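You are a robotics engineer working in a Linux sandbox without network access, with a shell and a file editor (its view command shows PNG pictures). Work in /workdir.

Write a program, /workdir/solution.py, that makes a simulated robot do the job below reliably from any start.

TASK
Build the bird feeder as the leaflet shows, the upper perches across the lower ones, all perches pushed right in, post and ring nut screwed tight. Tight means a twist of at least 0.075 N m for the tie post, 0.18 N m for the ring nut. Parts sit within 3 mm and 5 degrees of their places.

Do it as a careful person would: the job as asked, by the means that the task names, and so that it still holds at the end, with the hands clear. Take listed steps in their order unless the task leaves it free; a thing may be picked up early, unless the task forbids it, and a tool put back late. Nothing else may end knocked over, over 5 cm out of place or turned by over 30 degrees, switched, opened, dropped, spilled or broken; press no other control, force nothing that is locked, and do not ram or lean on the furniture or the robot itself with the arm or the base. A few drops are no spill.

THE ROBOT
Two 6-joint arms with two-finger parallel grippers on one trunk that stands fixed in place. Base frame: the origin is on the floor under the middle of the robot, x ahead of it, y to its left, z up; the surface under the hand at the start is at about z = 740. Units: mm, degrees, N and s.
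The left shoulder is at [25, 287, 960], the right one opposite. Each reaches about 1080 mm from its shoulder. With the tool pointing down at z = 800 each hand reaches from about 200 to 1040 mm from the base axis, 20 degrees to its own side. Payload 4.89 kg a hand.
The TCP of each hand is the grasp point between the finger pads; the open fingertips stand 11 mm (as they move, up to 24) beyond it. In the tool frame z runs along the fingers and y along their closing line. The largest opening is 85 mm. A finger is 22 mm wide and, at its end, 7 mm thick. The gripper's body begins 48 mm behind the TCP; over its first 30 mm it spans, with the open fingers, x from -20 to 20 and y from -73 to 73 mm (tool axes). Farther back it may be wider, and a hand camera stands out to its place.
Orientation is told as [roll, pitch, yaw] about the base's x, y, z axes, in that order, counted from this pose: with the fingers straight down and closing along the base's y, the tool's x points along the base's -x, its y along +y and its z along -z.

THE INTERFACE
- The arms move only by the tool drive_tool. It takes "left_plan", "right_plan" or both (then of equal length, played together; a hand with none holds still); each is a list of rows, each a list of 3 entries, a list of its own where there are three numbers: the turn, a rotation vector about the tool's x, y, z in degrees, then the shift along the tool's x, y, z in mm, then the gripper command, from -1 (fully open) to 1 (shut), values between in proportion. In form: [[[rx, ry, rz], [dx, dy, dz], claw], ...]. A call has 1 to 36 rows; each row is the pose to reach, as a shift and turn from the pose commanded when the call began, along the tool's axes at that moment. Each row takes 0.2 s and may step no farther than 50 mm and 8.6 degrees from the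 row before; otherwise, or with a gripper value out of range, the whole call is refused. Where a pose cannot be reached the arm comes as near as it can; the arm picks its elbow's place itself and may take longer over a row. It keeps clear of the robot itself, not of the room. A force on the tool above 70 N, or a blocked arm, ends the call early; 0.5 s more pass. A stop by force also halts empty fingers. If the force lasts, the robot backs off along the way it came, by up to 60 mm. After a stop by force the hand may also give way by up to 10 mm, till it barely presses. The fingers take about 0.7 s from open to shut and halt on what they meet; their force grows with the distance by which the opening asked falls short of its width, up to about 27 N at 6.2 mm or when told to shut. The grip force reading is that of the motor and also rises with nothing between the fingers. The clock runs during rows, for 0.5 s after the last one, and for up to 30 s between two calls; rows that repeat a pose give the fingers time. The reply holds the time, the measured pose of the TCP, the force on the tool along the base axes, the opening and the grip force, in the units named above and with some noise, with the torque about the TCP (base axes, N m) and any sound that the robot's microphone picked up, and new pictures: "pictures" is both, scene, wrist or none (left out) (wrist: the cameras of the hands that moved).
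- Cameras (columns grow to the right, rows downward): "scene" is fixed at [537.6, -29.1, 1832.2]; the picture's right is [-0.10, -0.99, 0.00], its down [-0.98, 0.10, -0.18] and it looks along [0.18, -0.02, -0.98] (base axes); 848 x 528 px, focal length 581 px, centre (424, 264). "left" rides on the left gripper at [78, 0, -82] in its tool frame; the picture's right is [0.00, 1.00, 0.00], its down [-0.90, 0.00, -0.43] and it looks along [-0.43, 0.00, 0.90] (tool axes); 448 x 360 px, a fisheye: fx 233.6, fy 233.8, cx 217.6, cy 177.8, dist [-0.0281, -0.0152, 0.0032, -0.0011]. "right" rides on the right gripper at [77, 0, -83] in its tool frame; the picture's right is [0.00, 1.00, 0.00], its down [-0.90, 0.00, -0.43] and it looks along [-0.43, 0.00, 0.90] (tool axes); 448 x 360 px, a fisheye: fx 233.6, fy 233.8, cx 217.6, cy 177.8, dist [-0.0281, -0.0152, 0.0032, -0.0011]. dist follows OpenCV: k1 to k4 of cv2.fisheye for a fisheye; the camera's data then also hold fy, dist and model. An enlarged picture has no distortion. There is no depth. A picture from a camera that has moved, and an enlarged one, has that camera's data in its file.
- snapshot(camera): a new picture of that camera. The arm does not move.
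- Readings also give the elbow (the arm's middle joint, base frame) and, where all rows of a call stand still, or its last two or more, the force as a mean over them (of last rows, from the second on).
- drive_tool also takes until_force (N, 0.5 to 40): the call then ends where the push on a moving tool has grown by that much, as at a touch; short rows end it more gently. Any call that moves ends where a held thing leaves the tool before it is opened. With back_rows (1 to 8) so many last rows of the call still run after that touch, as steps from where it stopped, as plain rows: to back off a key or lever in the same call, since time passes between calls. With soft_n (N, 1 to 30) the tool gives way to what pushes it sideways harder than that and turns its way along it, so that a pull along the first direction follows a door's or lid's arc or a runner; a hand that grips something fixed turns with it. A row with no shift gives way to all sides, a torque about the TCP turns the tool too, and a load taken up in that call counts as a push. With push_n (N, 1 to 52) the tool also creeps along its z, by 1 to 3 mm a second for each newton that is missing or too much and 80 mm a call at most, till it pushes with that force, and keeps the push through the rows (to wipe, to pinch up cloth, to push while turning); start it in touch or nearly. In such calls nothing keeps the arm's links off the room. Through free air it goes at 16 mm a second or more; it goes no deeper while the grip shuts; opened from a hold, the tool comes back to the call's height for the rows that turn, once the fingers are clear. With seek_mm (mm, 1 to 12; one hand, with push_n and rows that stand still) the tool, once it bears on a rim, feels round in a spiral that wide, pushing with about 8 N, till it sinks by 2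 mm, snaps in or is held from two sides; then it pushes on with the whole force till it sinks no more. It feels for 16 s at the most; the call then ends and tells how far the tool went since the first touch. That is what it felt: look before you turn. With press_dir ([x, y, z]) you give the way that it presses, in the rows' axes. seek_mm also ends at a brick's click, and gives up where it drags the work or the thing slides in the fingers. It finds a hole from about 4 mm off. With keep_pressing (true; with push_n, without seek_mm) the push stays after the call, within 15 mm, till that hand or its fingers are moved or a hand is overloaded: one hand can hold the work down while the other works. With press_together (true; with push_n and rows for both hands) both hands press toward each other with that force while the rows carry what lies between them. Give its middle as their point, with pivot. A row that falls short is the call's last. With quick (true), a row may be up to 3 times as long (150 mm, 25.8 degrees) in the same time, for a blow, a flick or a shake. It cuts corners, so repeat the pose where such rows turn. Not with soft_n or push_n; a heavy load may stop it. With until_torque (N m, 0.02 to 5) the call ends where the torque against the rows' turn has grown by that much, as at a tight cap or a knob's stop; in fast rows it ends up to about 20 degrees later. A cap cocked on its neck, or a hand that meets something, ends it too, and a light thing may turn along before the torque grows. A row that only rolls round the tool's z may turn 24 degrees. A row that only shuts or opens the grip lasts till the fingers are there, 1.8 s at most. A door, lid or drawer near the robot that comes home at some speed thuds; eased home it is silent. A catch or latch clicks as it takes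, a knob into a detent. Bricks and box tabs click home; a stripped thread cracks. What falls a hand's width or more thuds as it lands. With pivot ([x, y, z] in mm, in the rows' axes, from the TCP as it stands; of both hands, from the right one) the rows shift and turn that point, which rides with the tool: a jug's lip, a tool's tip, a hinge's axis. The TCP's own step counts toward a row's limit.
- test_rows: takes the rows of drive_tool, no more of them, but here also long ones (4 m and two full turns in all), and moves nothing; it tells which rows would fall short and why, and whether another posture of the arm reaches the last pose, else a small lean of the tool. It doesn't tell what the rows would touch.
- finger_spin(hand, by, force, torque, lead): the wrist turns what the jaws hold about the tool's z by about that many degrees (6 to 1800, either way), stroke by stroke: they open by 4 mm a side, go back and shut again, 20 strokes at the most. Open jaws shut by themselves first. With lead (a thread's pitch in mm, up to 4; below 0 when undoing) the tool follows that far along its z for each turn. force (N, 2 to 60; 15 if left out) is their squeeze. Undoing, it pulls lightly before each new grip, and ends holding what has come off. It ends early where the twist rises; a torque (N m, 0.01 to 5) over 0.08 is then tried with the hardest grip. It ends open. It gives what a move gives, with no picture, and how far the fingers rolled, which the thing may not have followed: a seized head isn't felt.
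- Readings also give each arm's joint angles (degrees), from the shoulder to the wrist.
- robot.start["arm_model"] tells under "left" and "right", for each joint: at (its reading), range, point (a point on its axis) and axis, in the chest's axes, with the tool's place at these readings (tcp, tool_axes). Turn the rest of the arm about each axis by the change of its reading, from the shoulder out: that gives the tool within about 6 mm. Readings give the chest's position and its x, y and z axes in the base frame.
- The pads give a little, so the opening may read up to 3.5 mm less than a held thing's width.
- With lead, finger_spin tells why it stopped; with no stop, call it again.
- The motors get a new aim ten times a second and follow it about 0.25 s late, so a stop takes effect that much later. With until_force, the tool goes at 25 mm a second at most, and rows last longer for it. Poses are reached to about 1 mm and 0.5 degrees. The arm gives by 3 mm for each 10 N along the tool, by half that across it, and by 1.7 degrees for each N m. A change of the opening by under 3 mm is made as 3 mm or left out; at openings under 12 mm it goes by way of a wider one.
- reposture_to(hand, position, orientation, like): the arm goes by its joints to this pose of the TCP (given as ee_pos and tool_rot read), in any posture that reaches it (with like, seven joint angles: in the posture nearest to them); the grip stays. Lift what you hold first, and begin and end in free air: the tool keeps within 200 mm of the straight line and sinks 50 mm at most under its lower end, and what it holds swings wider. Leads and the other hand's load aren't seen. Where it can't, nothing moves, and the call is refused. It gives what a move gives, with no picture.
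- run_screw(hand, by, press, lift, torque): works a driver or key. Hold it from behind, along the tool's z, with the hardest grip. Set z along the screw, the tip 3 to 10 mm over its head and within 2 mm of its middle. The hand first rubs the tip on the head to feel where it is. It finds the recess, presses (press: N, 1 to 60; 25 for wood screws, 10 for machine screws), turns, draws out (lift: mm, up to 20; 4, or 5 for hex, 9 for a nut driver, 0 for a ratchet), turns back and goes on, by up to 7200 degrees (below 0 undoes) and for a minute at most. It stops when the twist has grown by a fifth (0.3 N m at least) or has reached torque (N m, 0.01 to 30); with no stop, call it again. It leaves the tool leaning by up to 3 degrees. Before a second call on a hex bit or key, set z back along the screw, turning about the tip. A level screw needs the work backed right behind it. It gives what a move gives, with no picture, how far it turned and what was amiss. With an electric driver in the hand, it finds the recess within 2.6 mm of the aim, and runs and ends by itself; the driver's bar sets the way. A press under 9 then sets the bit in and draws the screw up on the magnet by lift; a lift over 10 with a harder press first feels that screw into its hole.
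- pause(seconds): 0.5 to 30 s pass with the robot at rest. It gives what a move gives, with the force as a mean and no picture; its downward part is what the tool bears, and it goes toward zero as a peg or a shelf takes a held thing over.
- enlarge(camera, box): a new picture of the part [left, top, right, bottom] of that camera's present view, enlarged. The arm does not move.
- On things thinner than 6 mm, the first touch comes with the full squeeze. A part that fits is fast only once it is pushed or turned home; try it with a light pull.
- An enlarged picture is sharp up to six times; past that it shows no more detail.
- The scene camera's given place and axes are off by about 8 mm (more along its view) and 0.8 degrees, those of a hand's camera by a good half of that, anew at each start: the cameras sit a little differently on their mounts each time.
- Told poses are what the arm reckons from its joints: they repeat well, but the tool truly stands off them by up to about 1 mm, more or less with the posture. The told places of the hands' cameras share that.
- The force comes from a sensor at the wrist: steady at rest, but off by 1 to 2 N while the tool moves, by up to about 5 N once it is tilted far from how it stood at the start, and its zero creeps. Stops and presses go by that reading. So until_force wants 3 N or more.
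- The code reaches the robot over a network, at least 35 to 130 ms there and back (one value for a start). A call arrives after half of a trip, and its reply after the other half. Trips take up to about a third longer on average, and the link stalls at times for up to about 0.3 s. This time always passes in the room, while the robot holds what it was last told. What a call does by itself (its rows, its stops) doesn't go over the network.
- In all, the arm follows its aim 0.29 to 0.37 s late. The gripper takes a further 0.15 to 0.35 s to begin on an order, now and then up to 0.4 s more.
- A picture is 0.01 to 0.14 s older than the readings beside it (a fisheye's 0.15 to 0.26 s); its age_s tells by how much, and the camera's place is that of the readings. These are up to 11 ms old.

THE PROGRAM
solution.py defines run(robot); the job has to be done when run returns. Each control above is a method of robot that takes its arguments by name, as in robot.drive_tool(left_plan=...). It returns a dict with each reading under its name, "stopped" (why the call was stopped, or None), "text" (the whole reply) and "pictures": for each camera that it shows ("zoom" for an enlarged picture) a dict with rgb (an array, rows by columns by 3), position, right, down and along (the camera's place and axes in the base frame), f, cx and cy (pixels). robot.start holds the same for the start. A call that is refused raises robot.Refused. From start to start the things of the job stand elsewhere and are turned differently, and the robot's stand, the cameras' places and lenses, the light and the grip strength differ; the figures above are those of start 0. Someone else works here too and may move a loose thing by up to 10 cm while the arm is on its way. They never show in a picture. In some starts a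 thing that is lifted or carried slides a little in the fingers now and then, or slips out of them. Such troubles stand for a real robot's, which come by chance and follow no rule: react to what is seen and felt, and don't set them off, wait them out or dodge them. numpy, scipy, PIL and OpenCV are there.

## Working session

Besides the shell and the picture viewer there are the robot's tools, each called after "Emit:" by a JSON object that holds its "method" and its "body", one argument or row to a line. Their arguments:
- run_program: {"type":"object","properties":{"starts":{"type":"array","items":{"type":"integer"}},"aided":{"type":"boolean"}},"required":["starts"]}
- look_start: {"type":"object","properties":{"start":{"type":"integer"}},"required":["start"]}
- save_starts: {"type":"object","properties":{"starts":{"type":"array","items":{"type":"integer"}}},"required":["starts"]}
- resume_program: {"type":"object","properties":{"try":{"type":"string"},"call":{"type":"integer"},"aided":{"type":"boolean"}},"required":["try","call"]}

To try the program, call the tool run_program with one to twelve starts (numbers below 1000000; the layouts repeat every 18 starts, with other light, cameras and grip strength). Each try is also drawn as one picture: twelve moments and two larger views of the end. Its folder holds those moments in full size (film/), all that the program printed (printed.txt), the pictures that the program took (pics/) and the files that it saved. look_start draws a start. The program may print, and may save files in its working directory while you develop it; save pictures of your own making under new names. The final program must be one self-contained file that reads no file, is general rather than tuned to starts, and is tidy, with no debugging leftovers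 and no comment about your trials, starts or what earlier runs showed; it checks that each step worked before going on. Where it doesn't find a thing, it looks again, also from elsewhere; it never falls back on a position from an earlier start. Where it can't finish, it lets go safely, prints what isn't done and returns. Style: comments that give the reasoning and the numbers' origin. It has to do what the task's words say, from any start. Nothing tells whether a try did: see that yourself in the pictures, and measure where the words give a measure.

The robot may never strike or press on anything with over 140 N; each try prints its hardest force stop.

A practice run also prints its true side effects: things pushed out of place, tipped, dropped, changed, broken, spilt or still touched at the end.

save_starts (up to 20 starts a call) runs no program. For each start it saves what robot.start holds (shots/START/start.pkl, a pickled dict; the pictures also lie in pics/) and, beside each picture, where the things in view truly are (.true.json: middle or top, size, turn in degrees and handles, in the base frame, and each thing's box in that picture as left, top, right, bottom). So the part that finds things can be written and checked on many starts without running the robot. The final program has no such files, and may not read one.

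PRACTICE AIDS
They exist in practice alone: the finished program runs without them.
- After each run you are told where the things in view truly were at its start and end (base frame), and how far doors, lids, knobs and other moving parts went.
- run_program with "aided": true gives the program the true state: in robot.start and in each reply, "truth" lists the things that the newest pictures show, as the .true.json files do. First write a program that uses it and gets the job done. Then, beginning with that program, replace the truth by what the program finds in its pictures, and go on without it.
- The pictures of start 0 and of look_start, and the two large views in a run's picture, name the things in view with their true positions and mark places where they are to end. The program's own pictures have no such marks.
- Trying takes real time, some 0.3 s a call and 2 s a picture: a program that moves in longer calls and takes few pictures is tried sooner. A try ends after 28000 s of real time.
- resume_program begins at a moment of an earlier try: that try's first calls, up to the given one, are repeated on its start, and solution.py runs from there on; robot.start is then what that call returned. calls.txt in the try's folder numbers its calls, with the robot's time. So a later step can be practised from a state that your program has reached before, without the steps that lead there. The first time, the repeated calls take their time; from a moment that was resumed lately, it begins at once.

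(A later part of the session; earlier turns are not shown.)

View /workdir/pics/m.png

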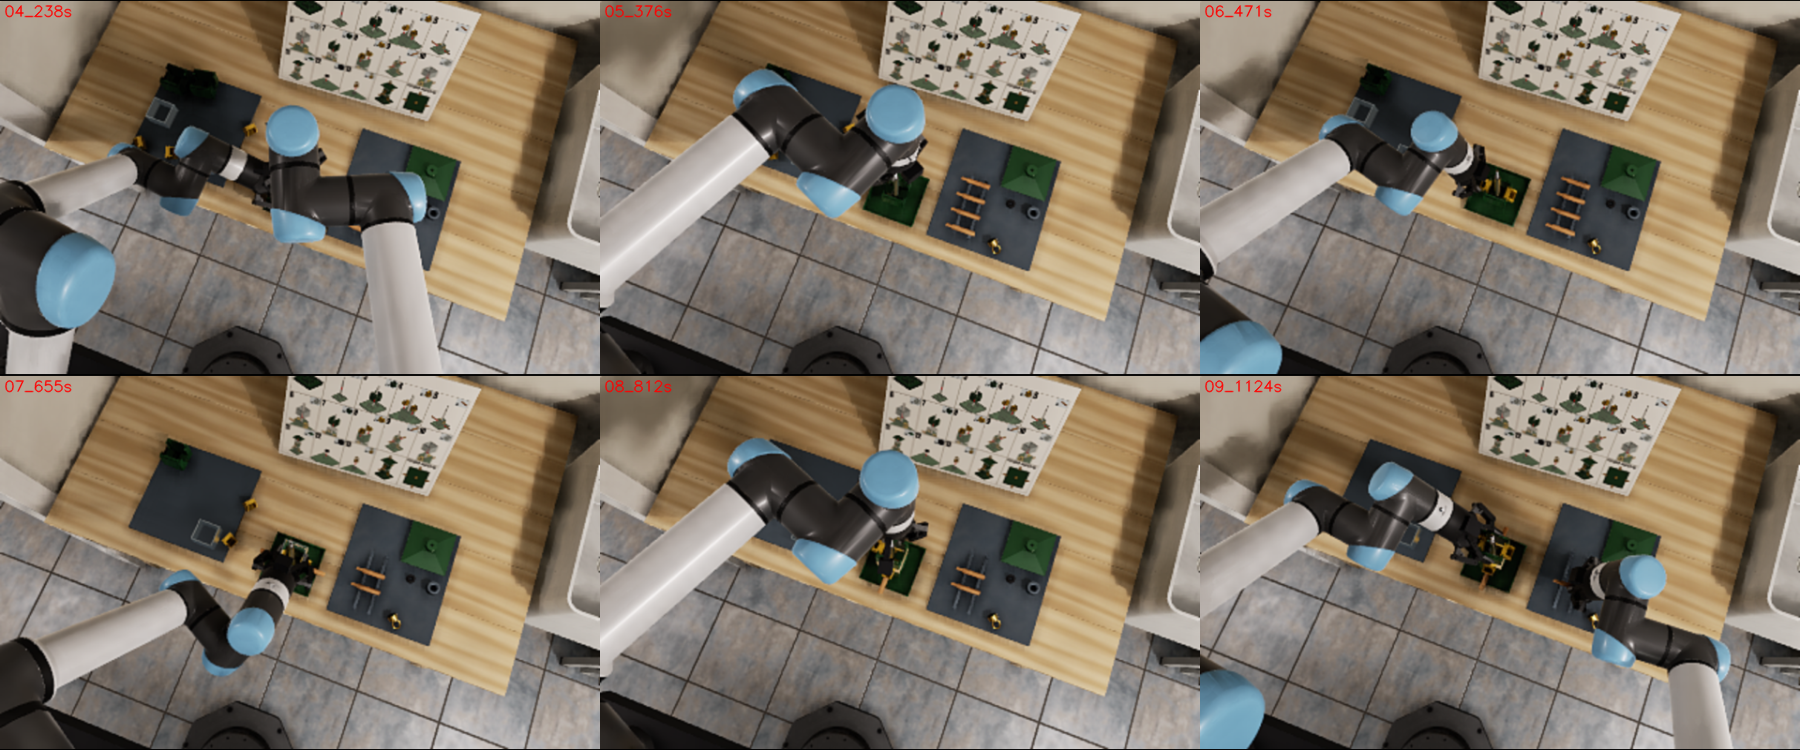

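```bash
cd /workdir; ls; wc -l src/*.py; ls runs | tail -20; ls runs/021_start57 | head; ls runs/021_start57/pics | head -20; ls runs/021_start57/pics | wc -l
```

```text
build.py
data
dev
lg
pics
runs
shots
solution.py
src
start0
tab.py
   194 src/a_geom.py
    81 src/b_parts.py
   373 src/c_vision.py
   202 src/d_arm.py
   281 src/e_plan.py
   314 src/f_bench.py
   223 src/g_hands.py
   327 src/h_job.py
    10 src/i_run.py
  2005 total
010_start35
011_start0
012_start0
013_start0
014_start0
015_start0
016_start0
017_start0
018_start36
018_start37
018_start38
018_start45
019_start37
020_start37
021_start54
021_start56
021_start57
021_start63
021_start64
021_start70
calls.txt
ck0.pkl
ck1.pkl
ck10.pkl
ck11.pkl
ck12.pkl
ck13.pkl
ck14.pkl
ck15.pkl
ck16.pkl
000_left.json
000_left.png
000_right.json
000_right.png
000_scene.json
000_scene.png
006_zoom.json
006_zoom.png
007_zoom.json
007_zoom.png
008_zoom.json
008_zoom.png
009_zoom.json
009_zoom.png
010_zoom.json
010_zoom.png
011_zoom.json
011_zoom.png
012_zoom.json
012_zoom.png
1220
```

```bash
cd /workdir; cat src/a_geom.py src/b_parts.py
```

```text
import itertools
from functools import cached_property, lru_cache, partial

import cv2
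import numpy as np
from scipy.optimize import least_squares
from scipy.sparse.csgraph import dijkstra
from scipy.spatial import ConvexHull, cKDTree
from scipy.spatial.transform import Rotation

# ------------------------------------------------------------------ geometry
# Poses are 4x4 matrices; lengths are in mm and angles in degrees throughout.

X, Y, Z = np.eye(3)
norm = np.linalg.norm


def rot(vector):
    return cv2.Rodrigues(np.radians(np.asarray(vector, float)))[0]


def pose(R=np.eye(3), p=(0, 0, 0)):
    T = np.eye(4)
    T[:3, :3], T[:3, 3] = R, p
    return T


def turn(vector):
    return pose(rot(vector))


def shift(vector):
    return pose(p=vector)


def motion(d):
    """The pose that six numbers stand for: a shift, then a rotation vector."""
    return pose(rot(d[3:]), d[:3])


def six(T):
    return np.r_[T[:3, 3], Rotation.from_matrix(T[:3, :3]).as_rotvec(degrees=True)]


def inv(T):
    return pose(T[:3, :3].T, -T[:3, :3].T @ T[:3, 3])


def about(frame, T):
    """The motion T, given in the axes of frame, as a motion in the axes that frame is given in."""
    return frame @ T @ inv(frame)


def apply(T, points):
    return np.asarray(points, float) @ T[:3, :3].T + T[:3, 3]


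def unit(v):
    return v / np.maximum(norm(v, axis=-1, keepdims=True), 1e-9)


def angle(a, b):
    return float(np.degrees(np.arccos(np.clip(unit(a) @ unit(b), -1, 1))))


def block(xs, ys, zs):
    return np.array(list(itertools.product(xs, ys, zs)), float)


def prism(outline, axis, ends):
    return np.array([np.insert(np.array(p, float), axis, end) for p in outline for end in ends])


def mirrored(solids, axis):
    return solids + [s * (1 - 2 * np.eye(3)[axis]) for s in solids]


def four_sides(solids):
    return [s @ rot(Z * a).T for a in (0, 90, 180, 270) for s in solids]


def circle(centre, axis, radius, n):
    """n points of a circle, and its direction at each."""
    u = np.roll(axis, 1)
    v = np.cross(axis, u)
    a = (np.arange(n)[:, None] + .5) * 2 * np.pi / n
    return centre + radius * (np.cos(a) * u + np.sin(a) * v), np.cos(a) * v - np.sin(a) * u


class Shape:
    """A union of convex solids, with points along every line that a camera can see on it.

    solids: corner lists. turned: (axis, [(height, radius), ...]) profiles of round bodies.
    circles: (centre, axis, radius) of hole rims. hoop: (centre, axis, radius, wire radius).
    members: (shape, pose) of other shapes that are part of this one.
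    step: spacing of the line points. clear: the far edges show through.
    """

    def __init__(self, solids=(), turned=(), circles=(), hoop=None, members=(), step=1.5, clear=False):
        self.solids, self.clear = list(solids), clear
        circles, lines = list(circles), []

        def add(points, directions, radius=0.0):
            # With a radius, the points lie on an axis and what shows is the outline beside it.
            for r in {radius, -radius}:
                lines.append(np.c_[points, np.broadcast_to(directions, points.shape), np.full(len(points), r)])

        for axis, profile in turned:
            circles += [(axis * h, axis, r) for h, r in profile]
            for (h0, r0), (h1, r1) in zip(profile, profile[1:]):
                if h1 > h0:
                    self.solids.append(np.vstack([circle(axis * h, axis, r, 16)[0] for h, r in ((h0, r0), (h1, r1))]))
                if r0 == r1:
                    # Long sides get no more points than short ones, or the ends would not count.
                    add(np.linspace(h0, h1, min(int((h1 - h0) / step), 40) + 3)[1:-1, None] * axis, axis, r0)
        for centre, axis, radius in circles:
            add(*circle(centre, axis, radius, max(16, int(6.3 * radius / step))))
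        if hoop:
            centre, axis, radius, wire = hoop
            points, directions = circle(centre, axis, radius, 48)
            add(points, directions, wire)
            for k in range(0, 48, 6):
                self.solids.append(np.vstack([p + .9 * wire * np.array([axis, -axis, unit(p - centre), unit(centre - p)])
                                              for p in points[[k - 6, k - 3, k]]]))
        for shape, T in members:
            self.solids += [apply(T, corners) for corners in shape.solids]
            lines.append(np.c_[apply(T, shape.points), shape.directions @ T[:3, :3].T, shape.radii][::3])
        planes = [ConvexHull(s).equations for s in self.solids]
        self.faces = [p[np.unique(p.round(4), axis=0, return_index=True)[1]] for p in planes]
        self.planes = np.vstack(self.faces)
        self.first = np.cumsum([0] + [len(f) for f in self.faces[:-1]])
        for corners, faces in zip(solids, self.faces):
            for points, direction in self._creases(corners, faces, step):
                add(points, direction)
        lines = np.vstack(lines)
        key = np.c_[lines[:, :3], np.abs(lines[:, 3:6]), lines[:, 6]].round(1)
        lines = lines[np.sort(np.unique(key, axis=0, return_index=True)[1])]
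        self.points, self.directions, self.radii = lines[:, :3], lines[:, 3:6], lines[:, 6]
        self.corners = np.vstack(self.solids)
        self.middle = (self.corners.min(0) + self.corners.max(0)) / 2
        self.radius = norm(self.corners - self.middle, axis=1).max()

    def _creases(self, corners, faces, step):
        """The edges of one solid, less the stretches that are buried in a neighbour or flush with it."""
        on = np.abs(corners @ faces[:, :3].T + faces[:, 3]) < 2e-3
        a = np.radians(np.arange(7, 360, 15))[:, None]
        for i, j in itertools.combinations(range(len(corners)), 2):
            along = corners[j] - corners[i]
            if (on[i] & on[j]).sum() >= 2 and norm(along) > step:
                n = round(norm(along) / step)
                points = corners[i] + (np.arange(n)[:, None] + .5) / n * along
                u = faces[on[i] & on[j]][0, :3]
                probes = points[:, None] + .1 * (np.cos(a) * u + np.sin(a) * np.cross(unit(along), u))
                inside = (self.distance(probes.reshape(-1, 3)) < 0).reshape(n, -1).mean(1)
                yield points[(inside != .5) & (inside < .95)], unit(along)

    @cached_property
    def skin(self):
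        """Points all over the surface, for clearance checks; closer together than a finger is thick."""
        gap = 3 if self.radius < 60 else 5
        found = [self.corners, self.points[self.radii == 0]]
        for corners, faces in zip(self.solids, self.faces):
            for plane in faces:
                flat = corners[np.abs(corners @ plane[:3] + plane[3]) < 2e-3]
                u = unit(flat[1] - flat[0])
                axes = np.array([u, np.cross(plane[:3], u)])
                spans = [np.linspace(c.min(), c.max(), int(np.ptp(c) / gap) + 2) for c in axes @ flat.T]
                points = np.array(list(itertools.product(*spans))) @ axes - plane[3] * plane[:3]
                found.append(points[(points @ faces[:, :3].T + faces[:, 3]).max(1) < 2e-3])
        points = np.vstack(found)
        points = points[self.distance(points) > -.2]
        return points[np.unique(np.round(points / gap * 1.5), axis=0, return_index=True)[1]]

    def distance(self, points):
        return np.maximum.reduceat(points @ self.planes[:, :3].T + self.planes[:, 3], self.first, axis=1).min(1)

    def hides(self, points, eye):
        """Which of the points' lines of sight pass through the shape (shrunk a hair, to spare its own edges)."""
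        normals = self.planes[:, :3].T.astype(np.float32)
        depth = points.astype(np.float32) @ normals + (self.planes[:, 3] + .12).astype(np.float32)
        slope = (eye - points).astype(np.float32) @ normals + np.float32(1e-9)
        t = -depth / slope
        enter = np.maximum.reduceat(np.where(slope < 0, t, 0), self.first, axis=1)
        leave = np.minimum.reduceat(np.where(slope > 0, t, 1), self.first, axis=1)
        return (np.maximum(enter, 0) < np.minimum(leave, 1)).any(1)

    def outline(self, eye, every=1):
        """The line points that show from the eye, with the lines' directions."""
        points, directions = self.points[::every], self.directions[::every]
        points = points + self.radii[::every, None] * unit(np.cross(directions, points - eye))
        seen = slice(None) if self.clear else ~self.hides(points, eye)
        return points[seen], directions[seen]


# --------------------------------------------------------------------- parts
# The kit's sizes, as measured in the hand cameras' pictures (to about 0.2 mm).

def dish_shape():
    def wall(section):
        return np.array([(x, side * x, z) for x, z in section for side in (-1, 1)])

    rim = wall([(64.8, 3.8), (67, 15), (64, 15), (61.1, 3.8)])
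    socket = wall([(28, 3.8), (28, 26), (25.9, 26), (25, 24.9), (25, 3.8)])
    floors = [block((-64.8, 64.8), (-64.8, 64.8), (0, 3.8)), block((-25, 25), (-25, 25), (3.8, 16))]
    return Shape(four_sides([rim, socket]) + floors, turned=[(Z, [(16, 2.9), (26.5, 2.9), (28, 2)])], step=2.5)


def collar_shape():
    """Slots and perch holes face +x and -x; the lips on the plain walls enter the dish or a tube."""
    lip = np.vstack([block((-24.7, 24.7), (21.55, 24.65), (3, 61)), block((-22.55, 22.55), (21.55, 23.65), (0, 64))])
    jamb = prism([(12, 8), (27.8, 8), (27.8, 56), (14, 56), (12, 54)], 0, (24, 28))
    plain = [block((-28, 28), (24.65, 27.8), (8, 56)), lip]
    slotted = mirrored([jamb], 1) + [block((24, 28), (-12, 12), (8, 28)), block((9, 24), (-10, 10), (8, 28))]
    return Shape(mirrored(plain, 1) + mirrored(slotted, 0), circles=[(Z * 18 + X * x, X, 5.5) for x in (-28, 28)])


def port_shape():
    """The cheeks point along +x; the collar's wall runs in the groove between the two flanges."""
    flange = [(-13.2, -13.55), (13.2, -13.55), (15, -11.75), (15, 14), (-15, 14), (-15, -11.75)]
    cheek = prism([(-2.13, -13.55), (11.8, -13.55), (11.8, 6.4), (4.8, 14), (-2.13, 14)], 1, (10.4, 13))
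    return Shape([prism(flange, 0, (-12, -9.4)), prism(flange, 0, (-4.93, -2.13)),
                  block((-9.4, -4.93), (-11.72, 11.72), (-13.55, 14)), block((-2.13, 11.8), (-13, 13), (-13.55, -11)),
                  block((9.2, 11.8), (-13, 13), (-13.55, -3.5))] + mirrored([cheek], 1),
                 circles=[(X * -2.13, X, 7)], step=1)


def roof_shape():
    slopes = np.vstack([block((-58, 58), (-58, 58), (7, 9)), block((-16, 16), (-16, 16), (24,))])
    return Shape([slopes, block((-24.6, 24.6), (-24.6, 24.6), (0, 7))], turned=[(Z, [(24, 13.8), (36, 13.8)])],
                 circles=[(Z * 36, Z, 3.4)], step=2)


def turns(axis, count):
    return [turn(axis * 360 * k / count) for k in range(count)]


class Kind:
    """One kind of part.

    alike: the turns that leave it as it is. ups: its directions that can point up when it lies loose, likeliest first.
    pinches: (closing direction, width, best place for the pads) of the ways to hold it.
    """

    def __init__(self, name, count, colour, shape, alike, ups, pinches):
        self.name, self.count, self.colour, self.shape = name, count, colour, shape
        self.alike, self.ups, self.pinches = alike, ups, pinches


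ROUND = 24  # a round part is planned as if it had this many sides
DISH = Kind("dish", 1, "green", dish_shape(), turns(Z, 4), [Z], [(Y, 56, Z * 18)])
COLLAR = Kind("collar", 2, "green", collar_shape(), turns(Z, 2), [Z, Y, X, -Z], [(Y, 55.6, Z * 36), (X, 56, Z * 36)])
ROOF = Kind("roof", 1, "green", roof_shape(), turns(Z, 4), [Z, -Z], [(Y, 27.6, Z * 31)])
PORT = Kind("port", 4, "yellow", port_shape(), turns(Z, 1), [Z, X, -X, Y, -Y, -Z],
            [(Y, 26, X * 5), (Z, 27.55, np.array([-5, 0, .22])), (X, 23.8, np.array([-.1, 0, -4]))])
TUBE = Kind("tube", 2, "any", Shape(four_sides([block((24.95, 28), (-28, 28), (0, 40))]), clear=True),
            turns(Z, 4), [Z, X], [(Y, 56, Z * 22)])
PERCH = Kind("perch", 4, "wood", Shape(turned=[(X, [(-37.5, 2.8), (-36, 4), (-20.7, 4), (-20.7, 6), (36, 6), (37.5, 4.7)])]),
             turns(X, ROUND), [Z], [(Y, 12, X * 9)])
POST = Kind("post", 1, "any", Shape(turned=[(Z, [(0, 6.5), (180, 6.5), (180, 2.9), (232.5, 2.9), (234, 2)])], step=1),
            turns(Z, ROUND), [Z, X], [(Y, 13, Z * 105)])
WASHER = Kind("washer", 1, "black", Shape(turned=[(Z, [(0, 11), (9, 11)])], circles=[(Z * 9, Z, 4.9)], step=1),
              turns(Z, ROUND), [Z, X], [(Y, 22, Z * 5)])
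NUT = Kind("ring nut", 1, "yellow", Shape(turned=[(Z, [(0, 12), (12.1, 12), (17, 3)])], circles=[(Z * 0, Z, 4.55)],
                                           hoop=(Z * 26.6, X, 10.35, 2.07), step=1),
           turns(Z, ROUND), [rot(Z * a) @ X for a in range(0, 180, 30)] + [Z], [(Y, 24, Z * 6)])
LEAFLET = Kind("leaflet", 1, "white", Shape([prism([(-75, 0), (-73, 0), (77, 261), (75, 261)], 1, (-210, 210))], step=6),
               turns(Z, 1), [Z], [])
# What a perch and the post are presented in, each in the axes of its part.
CRADLE = Kind("rack", 0, "any", Shape([block((x - 4, x + 4), ys, zs) for x in (-12, 26) for ys, zs in (
    ((-21, 21), (-13, -6)), ((6, 9.6), (-6, -1)), ((-9.6, -6), (-6, -1)))]), [], [], [])
HOLDER = Kind("holder", 1, "any", Shape(turned=[(Z, [(0, 15.5), (20, 15.5), (20, 6.5), (80, 6.5)])], circles=[(Z * 20, Z, 10)]),
              turns(Z, ROUND), [Z], [])
KINDS = [DISH, LEAFLET, ROOF, COLLAR, PORT, NUT, PERCH, POST, WASHER, TUBE]
```

```bash
cd /workdir; cat src/c_vision.py
```

```text
# -------------------------------------------------------------------- vision
# A part is located by laying the lines of its shape onto the edges in a picture.

TABLE, TRAY, RACK_TOP = 740, 749, 756  # heights of what the parts lie on
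LIKELY, SURE = .3, .47  # fits of the right part score from 0.4 to 0.8, those on mere clutter up to about 0.3


def sample(image, xy):
    return cv2.remap(image, np.ascontiguousarray(xy, np.float32), None, cv2.INTER_LINEAR)


class Picture:
    """A picture without distortion, with its camera's pose (x right, y down, z along the view)."""

    def __init__(self, rgb, camera, f, centre):
        self.rgb, self.camera, self.f, self.centre = rgb, camera, f, np.asarray(centre, float)
        self.eye = camera[:3, 3]
        self.size = np.array(rgb.shape[1::-1])
        self.cells = {}

    @staticmethod
    def told(data):
        axes = Rotation.from_matrix(np.c_[data["right"], data["down"], data["along"]]).as_matrix()
        return Picture(data["rgb"], pose(axes, data["position"]), data["f"], [data["cx"] - .5, data["cy"] - .5])

    def seen_from(self, camera):
        return Picture(self.rgb, camera, self.f, self.centre)

    def project(self, points):
        p = apply(inv(self.camera), points)
        return p[..., :2] / np.maximum(p[..., 2:], 1) * self.f + self.centre

    def scale(self, point):
        """Pixels per mm at a point."""
        return self.f / max(apply(inv(self.camera), point)[2], 1)

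    def at_height(self, xy, z):
        ray = np.r_[(np.asarray(xy) - self.centre) / self.f, 1] @ self.camera[:3, :3].T
        return self.eye + ray * (z - self.eye[2]) / ray[2]

    def around(self, point, radius):
        """The cut-out that shows what is within radius of a point."""
        middle, half = np.clip(self.project(point), 0, self.size), radius * self.scale(point) + 8
        (left, top), (right, bottom) = np.clip([middle - half, middle + half], 0, self.size).astype(int)
        return Picture(self.rgb[top:bottom, left:right], self.camera, self.f, self.centre - [left, top])

    def shrunk(self, times):
        times = max(1, round(times))
        rgb = cv2.resize(self.rgb, None, fx=1 / times, fy=1 / times, interpolation=cv2.INTER_AREA)
        return Picture(rgb, self.camera, self.f / times, (self.centre + .5) / times - .5)

    @cached_property
    def coarse(self):
        """The picture at about a pixel per mm of the table."""
        return self.shrunk(self.scale(self.at_height(self.size / 2, TRAY)))

    def silhouette(self, shape, T, margin=0):
        mask = np.zeros(self.rgb.shape[:2], np.uint8)
        width = round(2 * margin * self.scale(T[:3, 3]))
        for corners in shape.solids:
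            hull = cv2.convexHull(self.project(apply(T, corners)).round().astype(np.int32))
            cv2.fillConvexPoly(mask, hull, 1)
            if width:
                cv2.polylines(mask, [hull], True, 1, width)
        return mask > 0

    def without(self, known):
        """The picture with the edges of known things, given as (shape, pose), wiped out."""
        copy, free = self.seen_from(self.camera), np.ones(self.rgb.shape[:2], bool)
        for shape, T in known:
            if not shape.clear:
                free &= ~self.silhouette(shape, T, 1)
        gx, gy, grain = self.slopes
        copy.slopes = gx * free[..., None], gy * free[..., None], grain
        return copy

    @cached_property
    def slopes(self):
        """Colour gradients, and their usual size. The root makes the grain equal in light and shade."""
        tone = cv2.GaussianBlur(np.sqrt(self.rgb.astype(np.float32) + 10), (0, 0), .9)
        gx, gy = (cv2.Sobel(tone, cv2.CV_32F, *d, scale=1 / 8) for d in ((1, 0), (0, 1)))
        return gx, gy, float(np.median(np.sqrt((gx ** 2 + gy ** 2).sum(2)))) + .005

    @cached_property
    def colours(self):
        """Masks by colour. Hues are log ratios to green, set so that the table's wood reads alike in any light."""
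        tone = np.log(cv2.blur(self.rgb, (3, 3)).astype(np.float32) + 4)
        light = tone[..., 1]
        red, blue = tone[..., 0] - light, tone[..., 2] - light
        wood = (red > 0) & (blue > -.75) & (blue < -.12)
        if wood.mean() > .1:
            # Under a warm light the walls and the floor pass as well; the wood is the yellower half.
            wood &= blue < blue[wood].mean()
            red, blue = red - np.median(red[wood]) + .17, blue - np.median(blue[wood]) - .37
        around = cv2.resize(cv2.medianBlur(cv2.resize(self.rgb[..., 1], (128, 128)), 15), tuple(self.size))
        green, yellow = (red < -.15) & (blue < -.1), (red > -.05) & (blue < -.8)
        return {"green": green, "yellow": yellow, "wood": (red > 0) & (blue < -.19) & ~yellow,
                "black": (light < np.log(around + 4.0) - .4) & ~green & ~yellow,
                "white": (blue > -.19) & (light > np.median(light) - .2) & ~green, "grey": blue > -.09, "any": ~green & ~yellow}

    def lines(self, shape, T, blockers=(), every=1):
        """The shape's line points that show: place, pixel, direction across the line, pixels per mm of shift."""
        points, directions = shape.outline(apply(inv(T), self.eye), every)
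        points = apply(T, points)
        xy = self.project(points)
        normals = np.cross(directions @ T[:3, :3].T, unit(points - self.eye))
        keep = (xy > 3).all(1) & (xy < self.size - 4).all(1) & (norm(normals, axis=1) > .25)
        for other, at in blockers:
            keep[keep] = ~other.hides(apply(inv(at), points[keep]), apply(inv(at), self.eye))
        points, normals = points[keep], normals[keep]
        across = normals @ self.camera[:3, :2]
        length = norm(across, axis=1, keepdims=True)
        lever = normals / length * self.f / ((points - self.eye) @ self.camera[:3, 2:3])
        return points, xy[keep], across / length, lever

    def edges_near(self, xy, across, reach):
        """Offset, strength (0 to 1) and rise in brightness (-1 to 1) of the best edge within reach pixels of each line point."""
        steps = np.arange(-reach - 1, reach + 2)
        track = xy[:, None] + steps[:, None] * across[:, None]
        along = (across[:, ::-1] * [1, -1])[:, None]
        gx, gy = (sum(sample(g, track + k * along) for k in (-2, 0, 2)) / 3 for g in self.slopes[:2])
        nx, ny = across.T[:, :, None, None]
        slope = gx * nx + gy * ny
        power = norm(slope, axis=2)
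        clean = np.maximum(power - norm(gx * ny - gy * nx, axis=2) - self.slopes[2], 0)[:, 1:-1]
        before, here, after = power[:, :-2], power[:, 1:-1], power[:, 2:]
        peak = (here >= before) & (here > after)
        offset = steps[1:-1] + peak * .5 * (before - after) / np.minimum(before - 2 * here + after, -1e-6)
        strength = peak * clean / (clean + 3 * self.slopes[2])
        best = np.arange(len(xy)), np.argmax(strength * np.exp(-(offset / reach) ** 2), axis=1)
        return offset[best], strength[best], strength[best] * unit(slope[:, 1:-1][best]).sum(1) / np.sqrt(3)

    def edge_cells(self, cell):
        """Edge strength in eight directions, pooled over cells; less its local mean, so clutter does not count."""
        if cell not in self.cells:
            gx, gy, grain = self.slopes
            xx, xy, yy = ((a * b).sum(2) for a, b in ((gx, gx), (gx, gy), (gy, gy)))
            maps = []
            for a in np.arange(8) * np.pi / 8:
                c, s = float(np.cos(a)), float(np.sin(a))
                power = np.maximum(c * c * xx + 2 * c * s * xy + s * s * yy, 0)
                clean = np.maximum(np.sqrt(power) - 1.5 * np.sqrt(np.maximum(xx + yy - power, 0)) - grain, 0)
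                clean = cv2.dilate(cv2.blur(clean / (clean + 3 * grain), (3, 3)), np.ones((cell | 1, cell | 1)))
                pooled = cv2.blur(clean, (cell, cell))[cell // 2::cell, cell // 2::cell]
                maps.append(pooled - .7 * cv2.blur(pooled, (9, 9)))
            self.cells[cell] = np.array(maps)
        return self.cells[cell]

    def votes(self, shape, poses, cell, n, blockers=()):
        """For each pose, how well its lines meet edges when it is slid by up to n cells each way."""
        padded = np.pad(self.edge_cells(cell), ((0, 0), (n, n), (n, n)))
        windows = np.lib.stride_tricks.sliding_window_view(padded, (2 * n + 1, 2 * n + 1), (1, 2))
        for T in poses:
            _, xy, across, _ = self.lines(shape, T, blockers, every=len(shape.points) // 450 + 1)
            direction = np.round(np.arctan2(across[:, 1], across[:, 0]) / np.pi * 8).astype(int) % 8
            u, v = np.minimum((xy + .5) // cell, np.array(windows.shape[2:0:-1]) - 1).astype(int).T
            yield windows[direction, v, u].sum(0) / (len(xy) + 10)

    def search(self, shape, poses, radius, spread, step, blockers=()):
        """Slides each pose over the picture in steps, by up to radius; (vote, pose) at its best place, best first.

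        spread (3x3) weighs the shifts in space that would give the same shift in the picture.
        """
        middle = apply(poses[0], shape.middle)
        cell = max(2, round(step * self.scale(middle)))
        n = int(radius * self.scale(middle) / cell) + 1
        J = (self.project(middle + np.eye(3)) - self.project(middle)).T
        to_space = spread @ J.T @ np.linalg.inv(J @ spread @ J.T)
        found = []
        for T, votes in zip(poses, self.votes(shape, poses, cell, n, blockers)):
            dv, du = np.unravel_index(votes.argmax(), votes.shape)
            found.append((float(votes.max()), shift(to_space @ (np.array([du, dv]) - n) * cell) @ T))
        return sorted(found, key=lambda f: -f[0])

    def likeness(self, shape, poses, height, within):
        """For each pixel, the best vote for one of the poses (with their middle at that height) lying there."""
        cell, n = 2 if shape.radius < 30 else 3, 22  # the perspective is taken to be the same over a tile of n cells each way
        rows, columns = self.edge_cells(cell).shape[1:]
        tiles = list(itertools.product(range(n, rows + n, 2 * n + 1), range(n, columns + n, 2 * n + 1)))
        spots = [self.at_height(np.array([u, v]) * cell, height) for v, u in tiles]
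        trials = [(tile, shift(spot * [1, 1, 0]) @ T) for tile, spot in zip(tiles, spots) if within(spot, 70) for T in poses]
        best = np.zeros((rows + 2 * n + 1, columns + 2 * n + 1), np.float32)
        for ((v, u), _), votes in zip(trials, self.votes(shape, [T for _, T in trials], cell, n)):
            tile = best[v - n:v + n + 1, u - n:u + n + 1]
            np.maximum(tile, votes, out=tile)
        return cv2.resize(best, None, fx=cell, fy=cell)[:self.size[1], :self.size[0]]


class Fit:
    """A shape's pose in a picture, refined from start by least squares on its edges.

    What is known beforehand: the pose is near expected, within sigma (three shifts, three turns) about frame.
    score is the share of the shape's lines that lie on a clear edge; holds tells if that bears the expectation out.
    """

    def __init__(self, picture, shape, start, expected, frame, sigma, blockers=(), reaches=(8, 6, 4, 3, 2, 2)):
        self.pose, self.score, self.merit, self.count, self.holds = start, 0.0, -1.0, 0, False
        # A blurred camera moves edges up to a pixel to their dark side, which would pass for nearness: a seventh unknown.
        prior = np.diag(1 / np.square(np.r_[sigma, .6]))
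        for reach in reaches:
            points, xy, across, lever = picture.lines(shape, self.pose, blockers)
            if len(xy) < 20:
                return
            offset, strength, rise = picture.edges_near(xy, across, reach)
            off = np.r_[six(inv(frame) @ self.pose @ inv(expected) @ frame), 0]
            here = frame @ shift(off[:3])
            lever = lever @ frame[:3, :3]
            J = np.c_[lever, np.radians(np.cross(apply(inv(here), points), lever)), rise]
            step = np.zeros(7)
            for _ in range(4):
                # Neighbouring points share their errors, so each counts for less than its half pixel of scatter.
                w = .4 * strength / (1 + ((offset - J @ step) / (.3 * reach)) ** 2) ** 2
                step = np.linalg.solve(J.T @ (J * w[:, None]) + prior, J.T @ (w * offset) - prior @ off)
            self.pose = about(here, motion(step[:6])) @ self.pose
        self.count = len(xy)
        self.score = float(np.sum(strength * np.exp(-(offset - J @ step) ** 2)) / (len(xy) + 10))
        self.merit = self.score - .004 * float(off @ prior @ off)
        # Near a known pose less evidence is needed, and least for a clear tube, whose inner edges are faint.
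        self.holds = self.score > (.16 if shape.clear else .26)


def locate(picture, shape, expected, frame, sigma, blockers=(), tries=24, keep=4):
    """The best Fit near an expected pose. It starts from many poses, as parallel edges can trap a single start."""
    sigma = np.asarray(sigma, float)
    draws = np.random.default_rng(0).uniform(-1.6, 1.6, (tries, 6)) * sigma
    draws[0] = 0
    spread = frame[:3, :3] @ np.diag(sigma[:3] ** 2) @ frame[:3, :3].T
    poses = [about(frame, motion(d)) @ expected for d in draws]
    found = picture.search(shape, poses, 3.5 * sigma[:3].max(), spread, min(shape.radius / 22, 2), blockers)
    starts = [expected] + [T for _, T in found[:keep]]
    return max((Fit(picture, shape, T, expected, frame, sigma, blockers) for T in starts), key=lambda fit: fit.merit)


def resting_poses(kind, up, floor):
    """The kind lying on a level floor with the given direction up, middle over the origin, in 6 degree steps of turn."""
    lying = turn(unit(np.cross(up, Z) if abs(up[2]) < 1 else X) * angle(up, Z)) @ shift(-kind.shape.middle)
    lying = shift(Z * (floor - apply(lying, kind.shape.corners)[:, 2].min())) @ lying
    repeats = sum(np.allclose(S[:3, :3] @ up, up) for S in kind.alike)
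    return [turn(Z * a) @ lying for a in np.arange(0, 360 / repeats, 6 if repeats < ROUND else 360)]


def grounded(kind, T, eye):
    """One view tells little of a part's distance, so it is slid along the line of sight to a height where it can lie."""
    lowest, sight = apply(T, kind.shape.corners)[:, 2].min(), unit(apply(T, kind.shape.middle) - eye)
    floor = TRAY if kind is HOLDER else np.clip(lowest, TABLE, RACK_TOP + 10)
    return shift(sight * (floor - lowest) / min(sight[2], -.3)) @ T


def overlap(a, at_a, b, at_b):
    """Do two shapes claim the same space, or one stand within the other?"""
    apart = norm(apply(at_a, a.middle) - apply(at_b, b.middle))
    if apart > a.radius + b.radius:
        return False
    if a is b and apart < .9 * np.ptp(a.corners, axis=0).min():
        return True
    for shape, other, T in ((a, b, inv(at_b) @ at_a), (b, a, inv(at_a) @ at_b)):
        if np.mean(other.distance(apply(T, shape.points[::7])) < -.5) > .04:
            return True
    return False


def near_alike(kind, A, B, mm, degrees):
    """Are two poses of a part the same, within limits, if its symmetry is allowed for?"""
    if norm(apply(A, kind.shape.middle) - apply(B, kind.shape.middle)) > mm:
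        return False
    return any(np.trace((inv(A) @ B @ S)[:3, :3]) > 1 + 2 * np.cos(np.radians(degrees)) for S in kind.alike)


def recognise(picture, kind, ups, spot, known):
    """The best Fit of a part that lies near a spot with one of the given directions up, or None.

    known: (shape, pose) of what is accounted for. Their edges are no evidence for another part.
    """
    shape = kind.shape
    near = picture.around(spot, 2.1 * shape.radius + 10)
    if near.size.min() < 24:
        return None
    known = [(other, T) for other, T in known if norm(apply(T, other.middle) - spot) < other.radius + 2 * shape.radius + 150]
    near = near.shrunk(near.scale(spot) * shape.radius / 110).without(known)
    blockers = [(other, T) for other, T in known if other.radius > 40 and not other.clear]
    floor = (RACK_TOP if kind is PERCH else TRAY) - 3
    # A part that lies across a tray's rim leans, the more the smaller it is.
    lean, fits = min(22, 600 / shape.radius), []
    for leans in ([Z * 0], [rot(Z * a) @ X * lean for a in range(0, 360, 60)]):
        trials = []
        for up in ups:
            poses = [shift(spot * [1, 1, 0]) @ T for T in resting_poses(kind, up, floor)[::1 + len(leans) // 6]]
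            poses = [about(shift(apply(T, shape.middle)), turn(way)) @ T for T in poses for way in leans]
            found, taken = near.search(shape, poses, shape.radius, np.diag([1, 1, 1e-4]), shape.radius / 25), []
            for vote, T in found[:10]:
                if vote > .75 * found[0][0] and not any(near_alike(kind, T, other, 8, 14) for _, other in taken):
                    taken.append((vote, T))
            trials += taken[:3]
        trials.sort(key=lambda trial: -trial[0])
        for vote, T in trials[:10]:
            if vote < .6 * trials[0][0]:
                break
            for _ in range(2):
                fit = locate(near, shape, T, shift(apply(T, shape.middle)), [3, 3, 5, .4 * lean, .4 * lean, 3], blockers, 30, 2)
                T = fit.pose = grounded(kind, fit.pose, near.eye)
                if fit.score < .2:
                    break
            if fit.count and not any(overlap(shape, T, *other) for other in known):
                shown = fit.count / (len(near.lines(shape, T)[0]) + 1)
                coloured = picture.coarse.colours[kind.colour][picture.coarse.silhouette(shape, T)]
                # A plain side of a part fits many things, so a view with few lines counts for less.
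                plain = min(len(shape.outline(apply(inv(T), near.eye))[0]) / (.5 * len(shape.points)), 1) ** .6
                fit.merit = fit.score * min(shown / .6, 1) * plain - max(0, .25 - coloured.sum() / (len(coloured) + 1))
                fits.append(fit)
        if not .25 < max((fit.merit for fit in fits), default=0) < SURE or shape.radius > 100:
            break
    return max(fits, key=lambda fit: fit.merit, default=None)


def find(picture, kind, wanted, known, within):
    """Fits of up to wanted parts of a kind that lie loose in a picture, best first.

    within(point, margin) tells whether a part may lie at a point.
    """
    shape, coarse, fits = kind.shape, picture.coarse, []
    width = int(min(shape.radius, 60) * coarse.scale(coarse.at_height(coarse.size / 2, TRAY))) | 1
    telling = kind.colour in ("green", "yellow", "white")
    # Edges alone are weak evidence, so a part without a telling colour is first sought as it usually lies.
    for ups, least in [(kind.ups, LIKELY)] if telling else [(kind.ups[:1], LIKELY), (kind.ups[1:], SURE)]:
        if len(fits) >= wanted or not ups:
            break
        poses = [T for up in ups for T in resting_poses(kind, up, TRAY)]
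        height, looks = apply(poses[0], shape.middle)[2], 0
        if telling:
            lure = coarse.colours[kind.colour].astype(np.float32)
        else:
            lure = coarse.without(known).likeness(shape, poses[::1 + len(poses) // 20], height, within)
        for other, T in known:
            lure[coarse.silhouette(other, T, 3 * telling)] = 0
        for _ in range(400):
            heat = cv2.blur(lure, (width, width)) if telling else lure
            row, column = np.unravel_index(heat.argmax(), heat.shape)
            sure = [(shape, fit.pose) for fit in fits if fit.merit > SURE]
            if len(sure) >= wanted or heat.max() < .04 or looks >= 12 + 3 * wanted:
                break
            spot = coarse.at_height([column, row], height)
            looks += within(spot, 20)
            fit = within(spot, 20) and recognise(picture, kind, ups, spot, known + sure)
            if fit and fit.merit > least and within(apply(fit.pose, shape.middle), 10):
                rivals = [other for other in fits if overlap(shape, fit.pose, shape, other.pose)]
                if all(other.merit < fit.merit for other in rivals):
                    fits = [other for other in fits if other not in rivals] + [fit]
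                if fit.merit > SURE and fit in fits:
                    # What was found may be a neighbour of what drew the look, so the spot stays open.
                    lure[coarse.silhouette(shape, fit.pose, 3)] = 0
                    continue
            cv2.circle(lure, (int(column), int(row)), int(.7 * width), 0, -1)
    return sorted(fits, key=lambda fit: -fit.merit)[:wanted]


class Table:
    """The table top, from a picture of it: its front edge, the wall at its left end, and where it is bare."""

    def __init__(self, picture, dish):
        self.xs, self.ys = np.arange(400, 1400, 4.0), np.arange(-1000, 1000, 4.0)
        xy = picture.coarse.project(block(self.xs, self.ys, (TABLE,))).reshape(len(self.xs), -1, 2)
        # Seams and knots are no obstacles, hence the median.
        wood, grey = (cv2.medianBlur(sample(picture.coarse.colours[name].astype(np.uint8), xy), 5) > 0 for name in ("wood", "grey"))
        self.bare = ~grey
        # The trays leave a rim of bare wood along the front edge, and the floor before it has none.
        across = wood[:, np.abs(self.ys - dish[1]) < 300].mean(1)
        self.front = min(self.xs[np.argmax(across > .6)], dish[0] - 70)
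        along = wood[(self.xs > self.front) & (self.xs < self.front + 450)].mean(0)
        self.wall = max(self.ys[along > .4].max(initial=0), dish[1] + 450)
        self.end = min(self.ys[along > .4].min(initial=0), dish[1] - 450)

    def holds(self, point, margin):
        return bool(self.front - margin < point[0] < self.front + 650 + margin and self.end - margin < point[1] < self.wall + margin)
```

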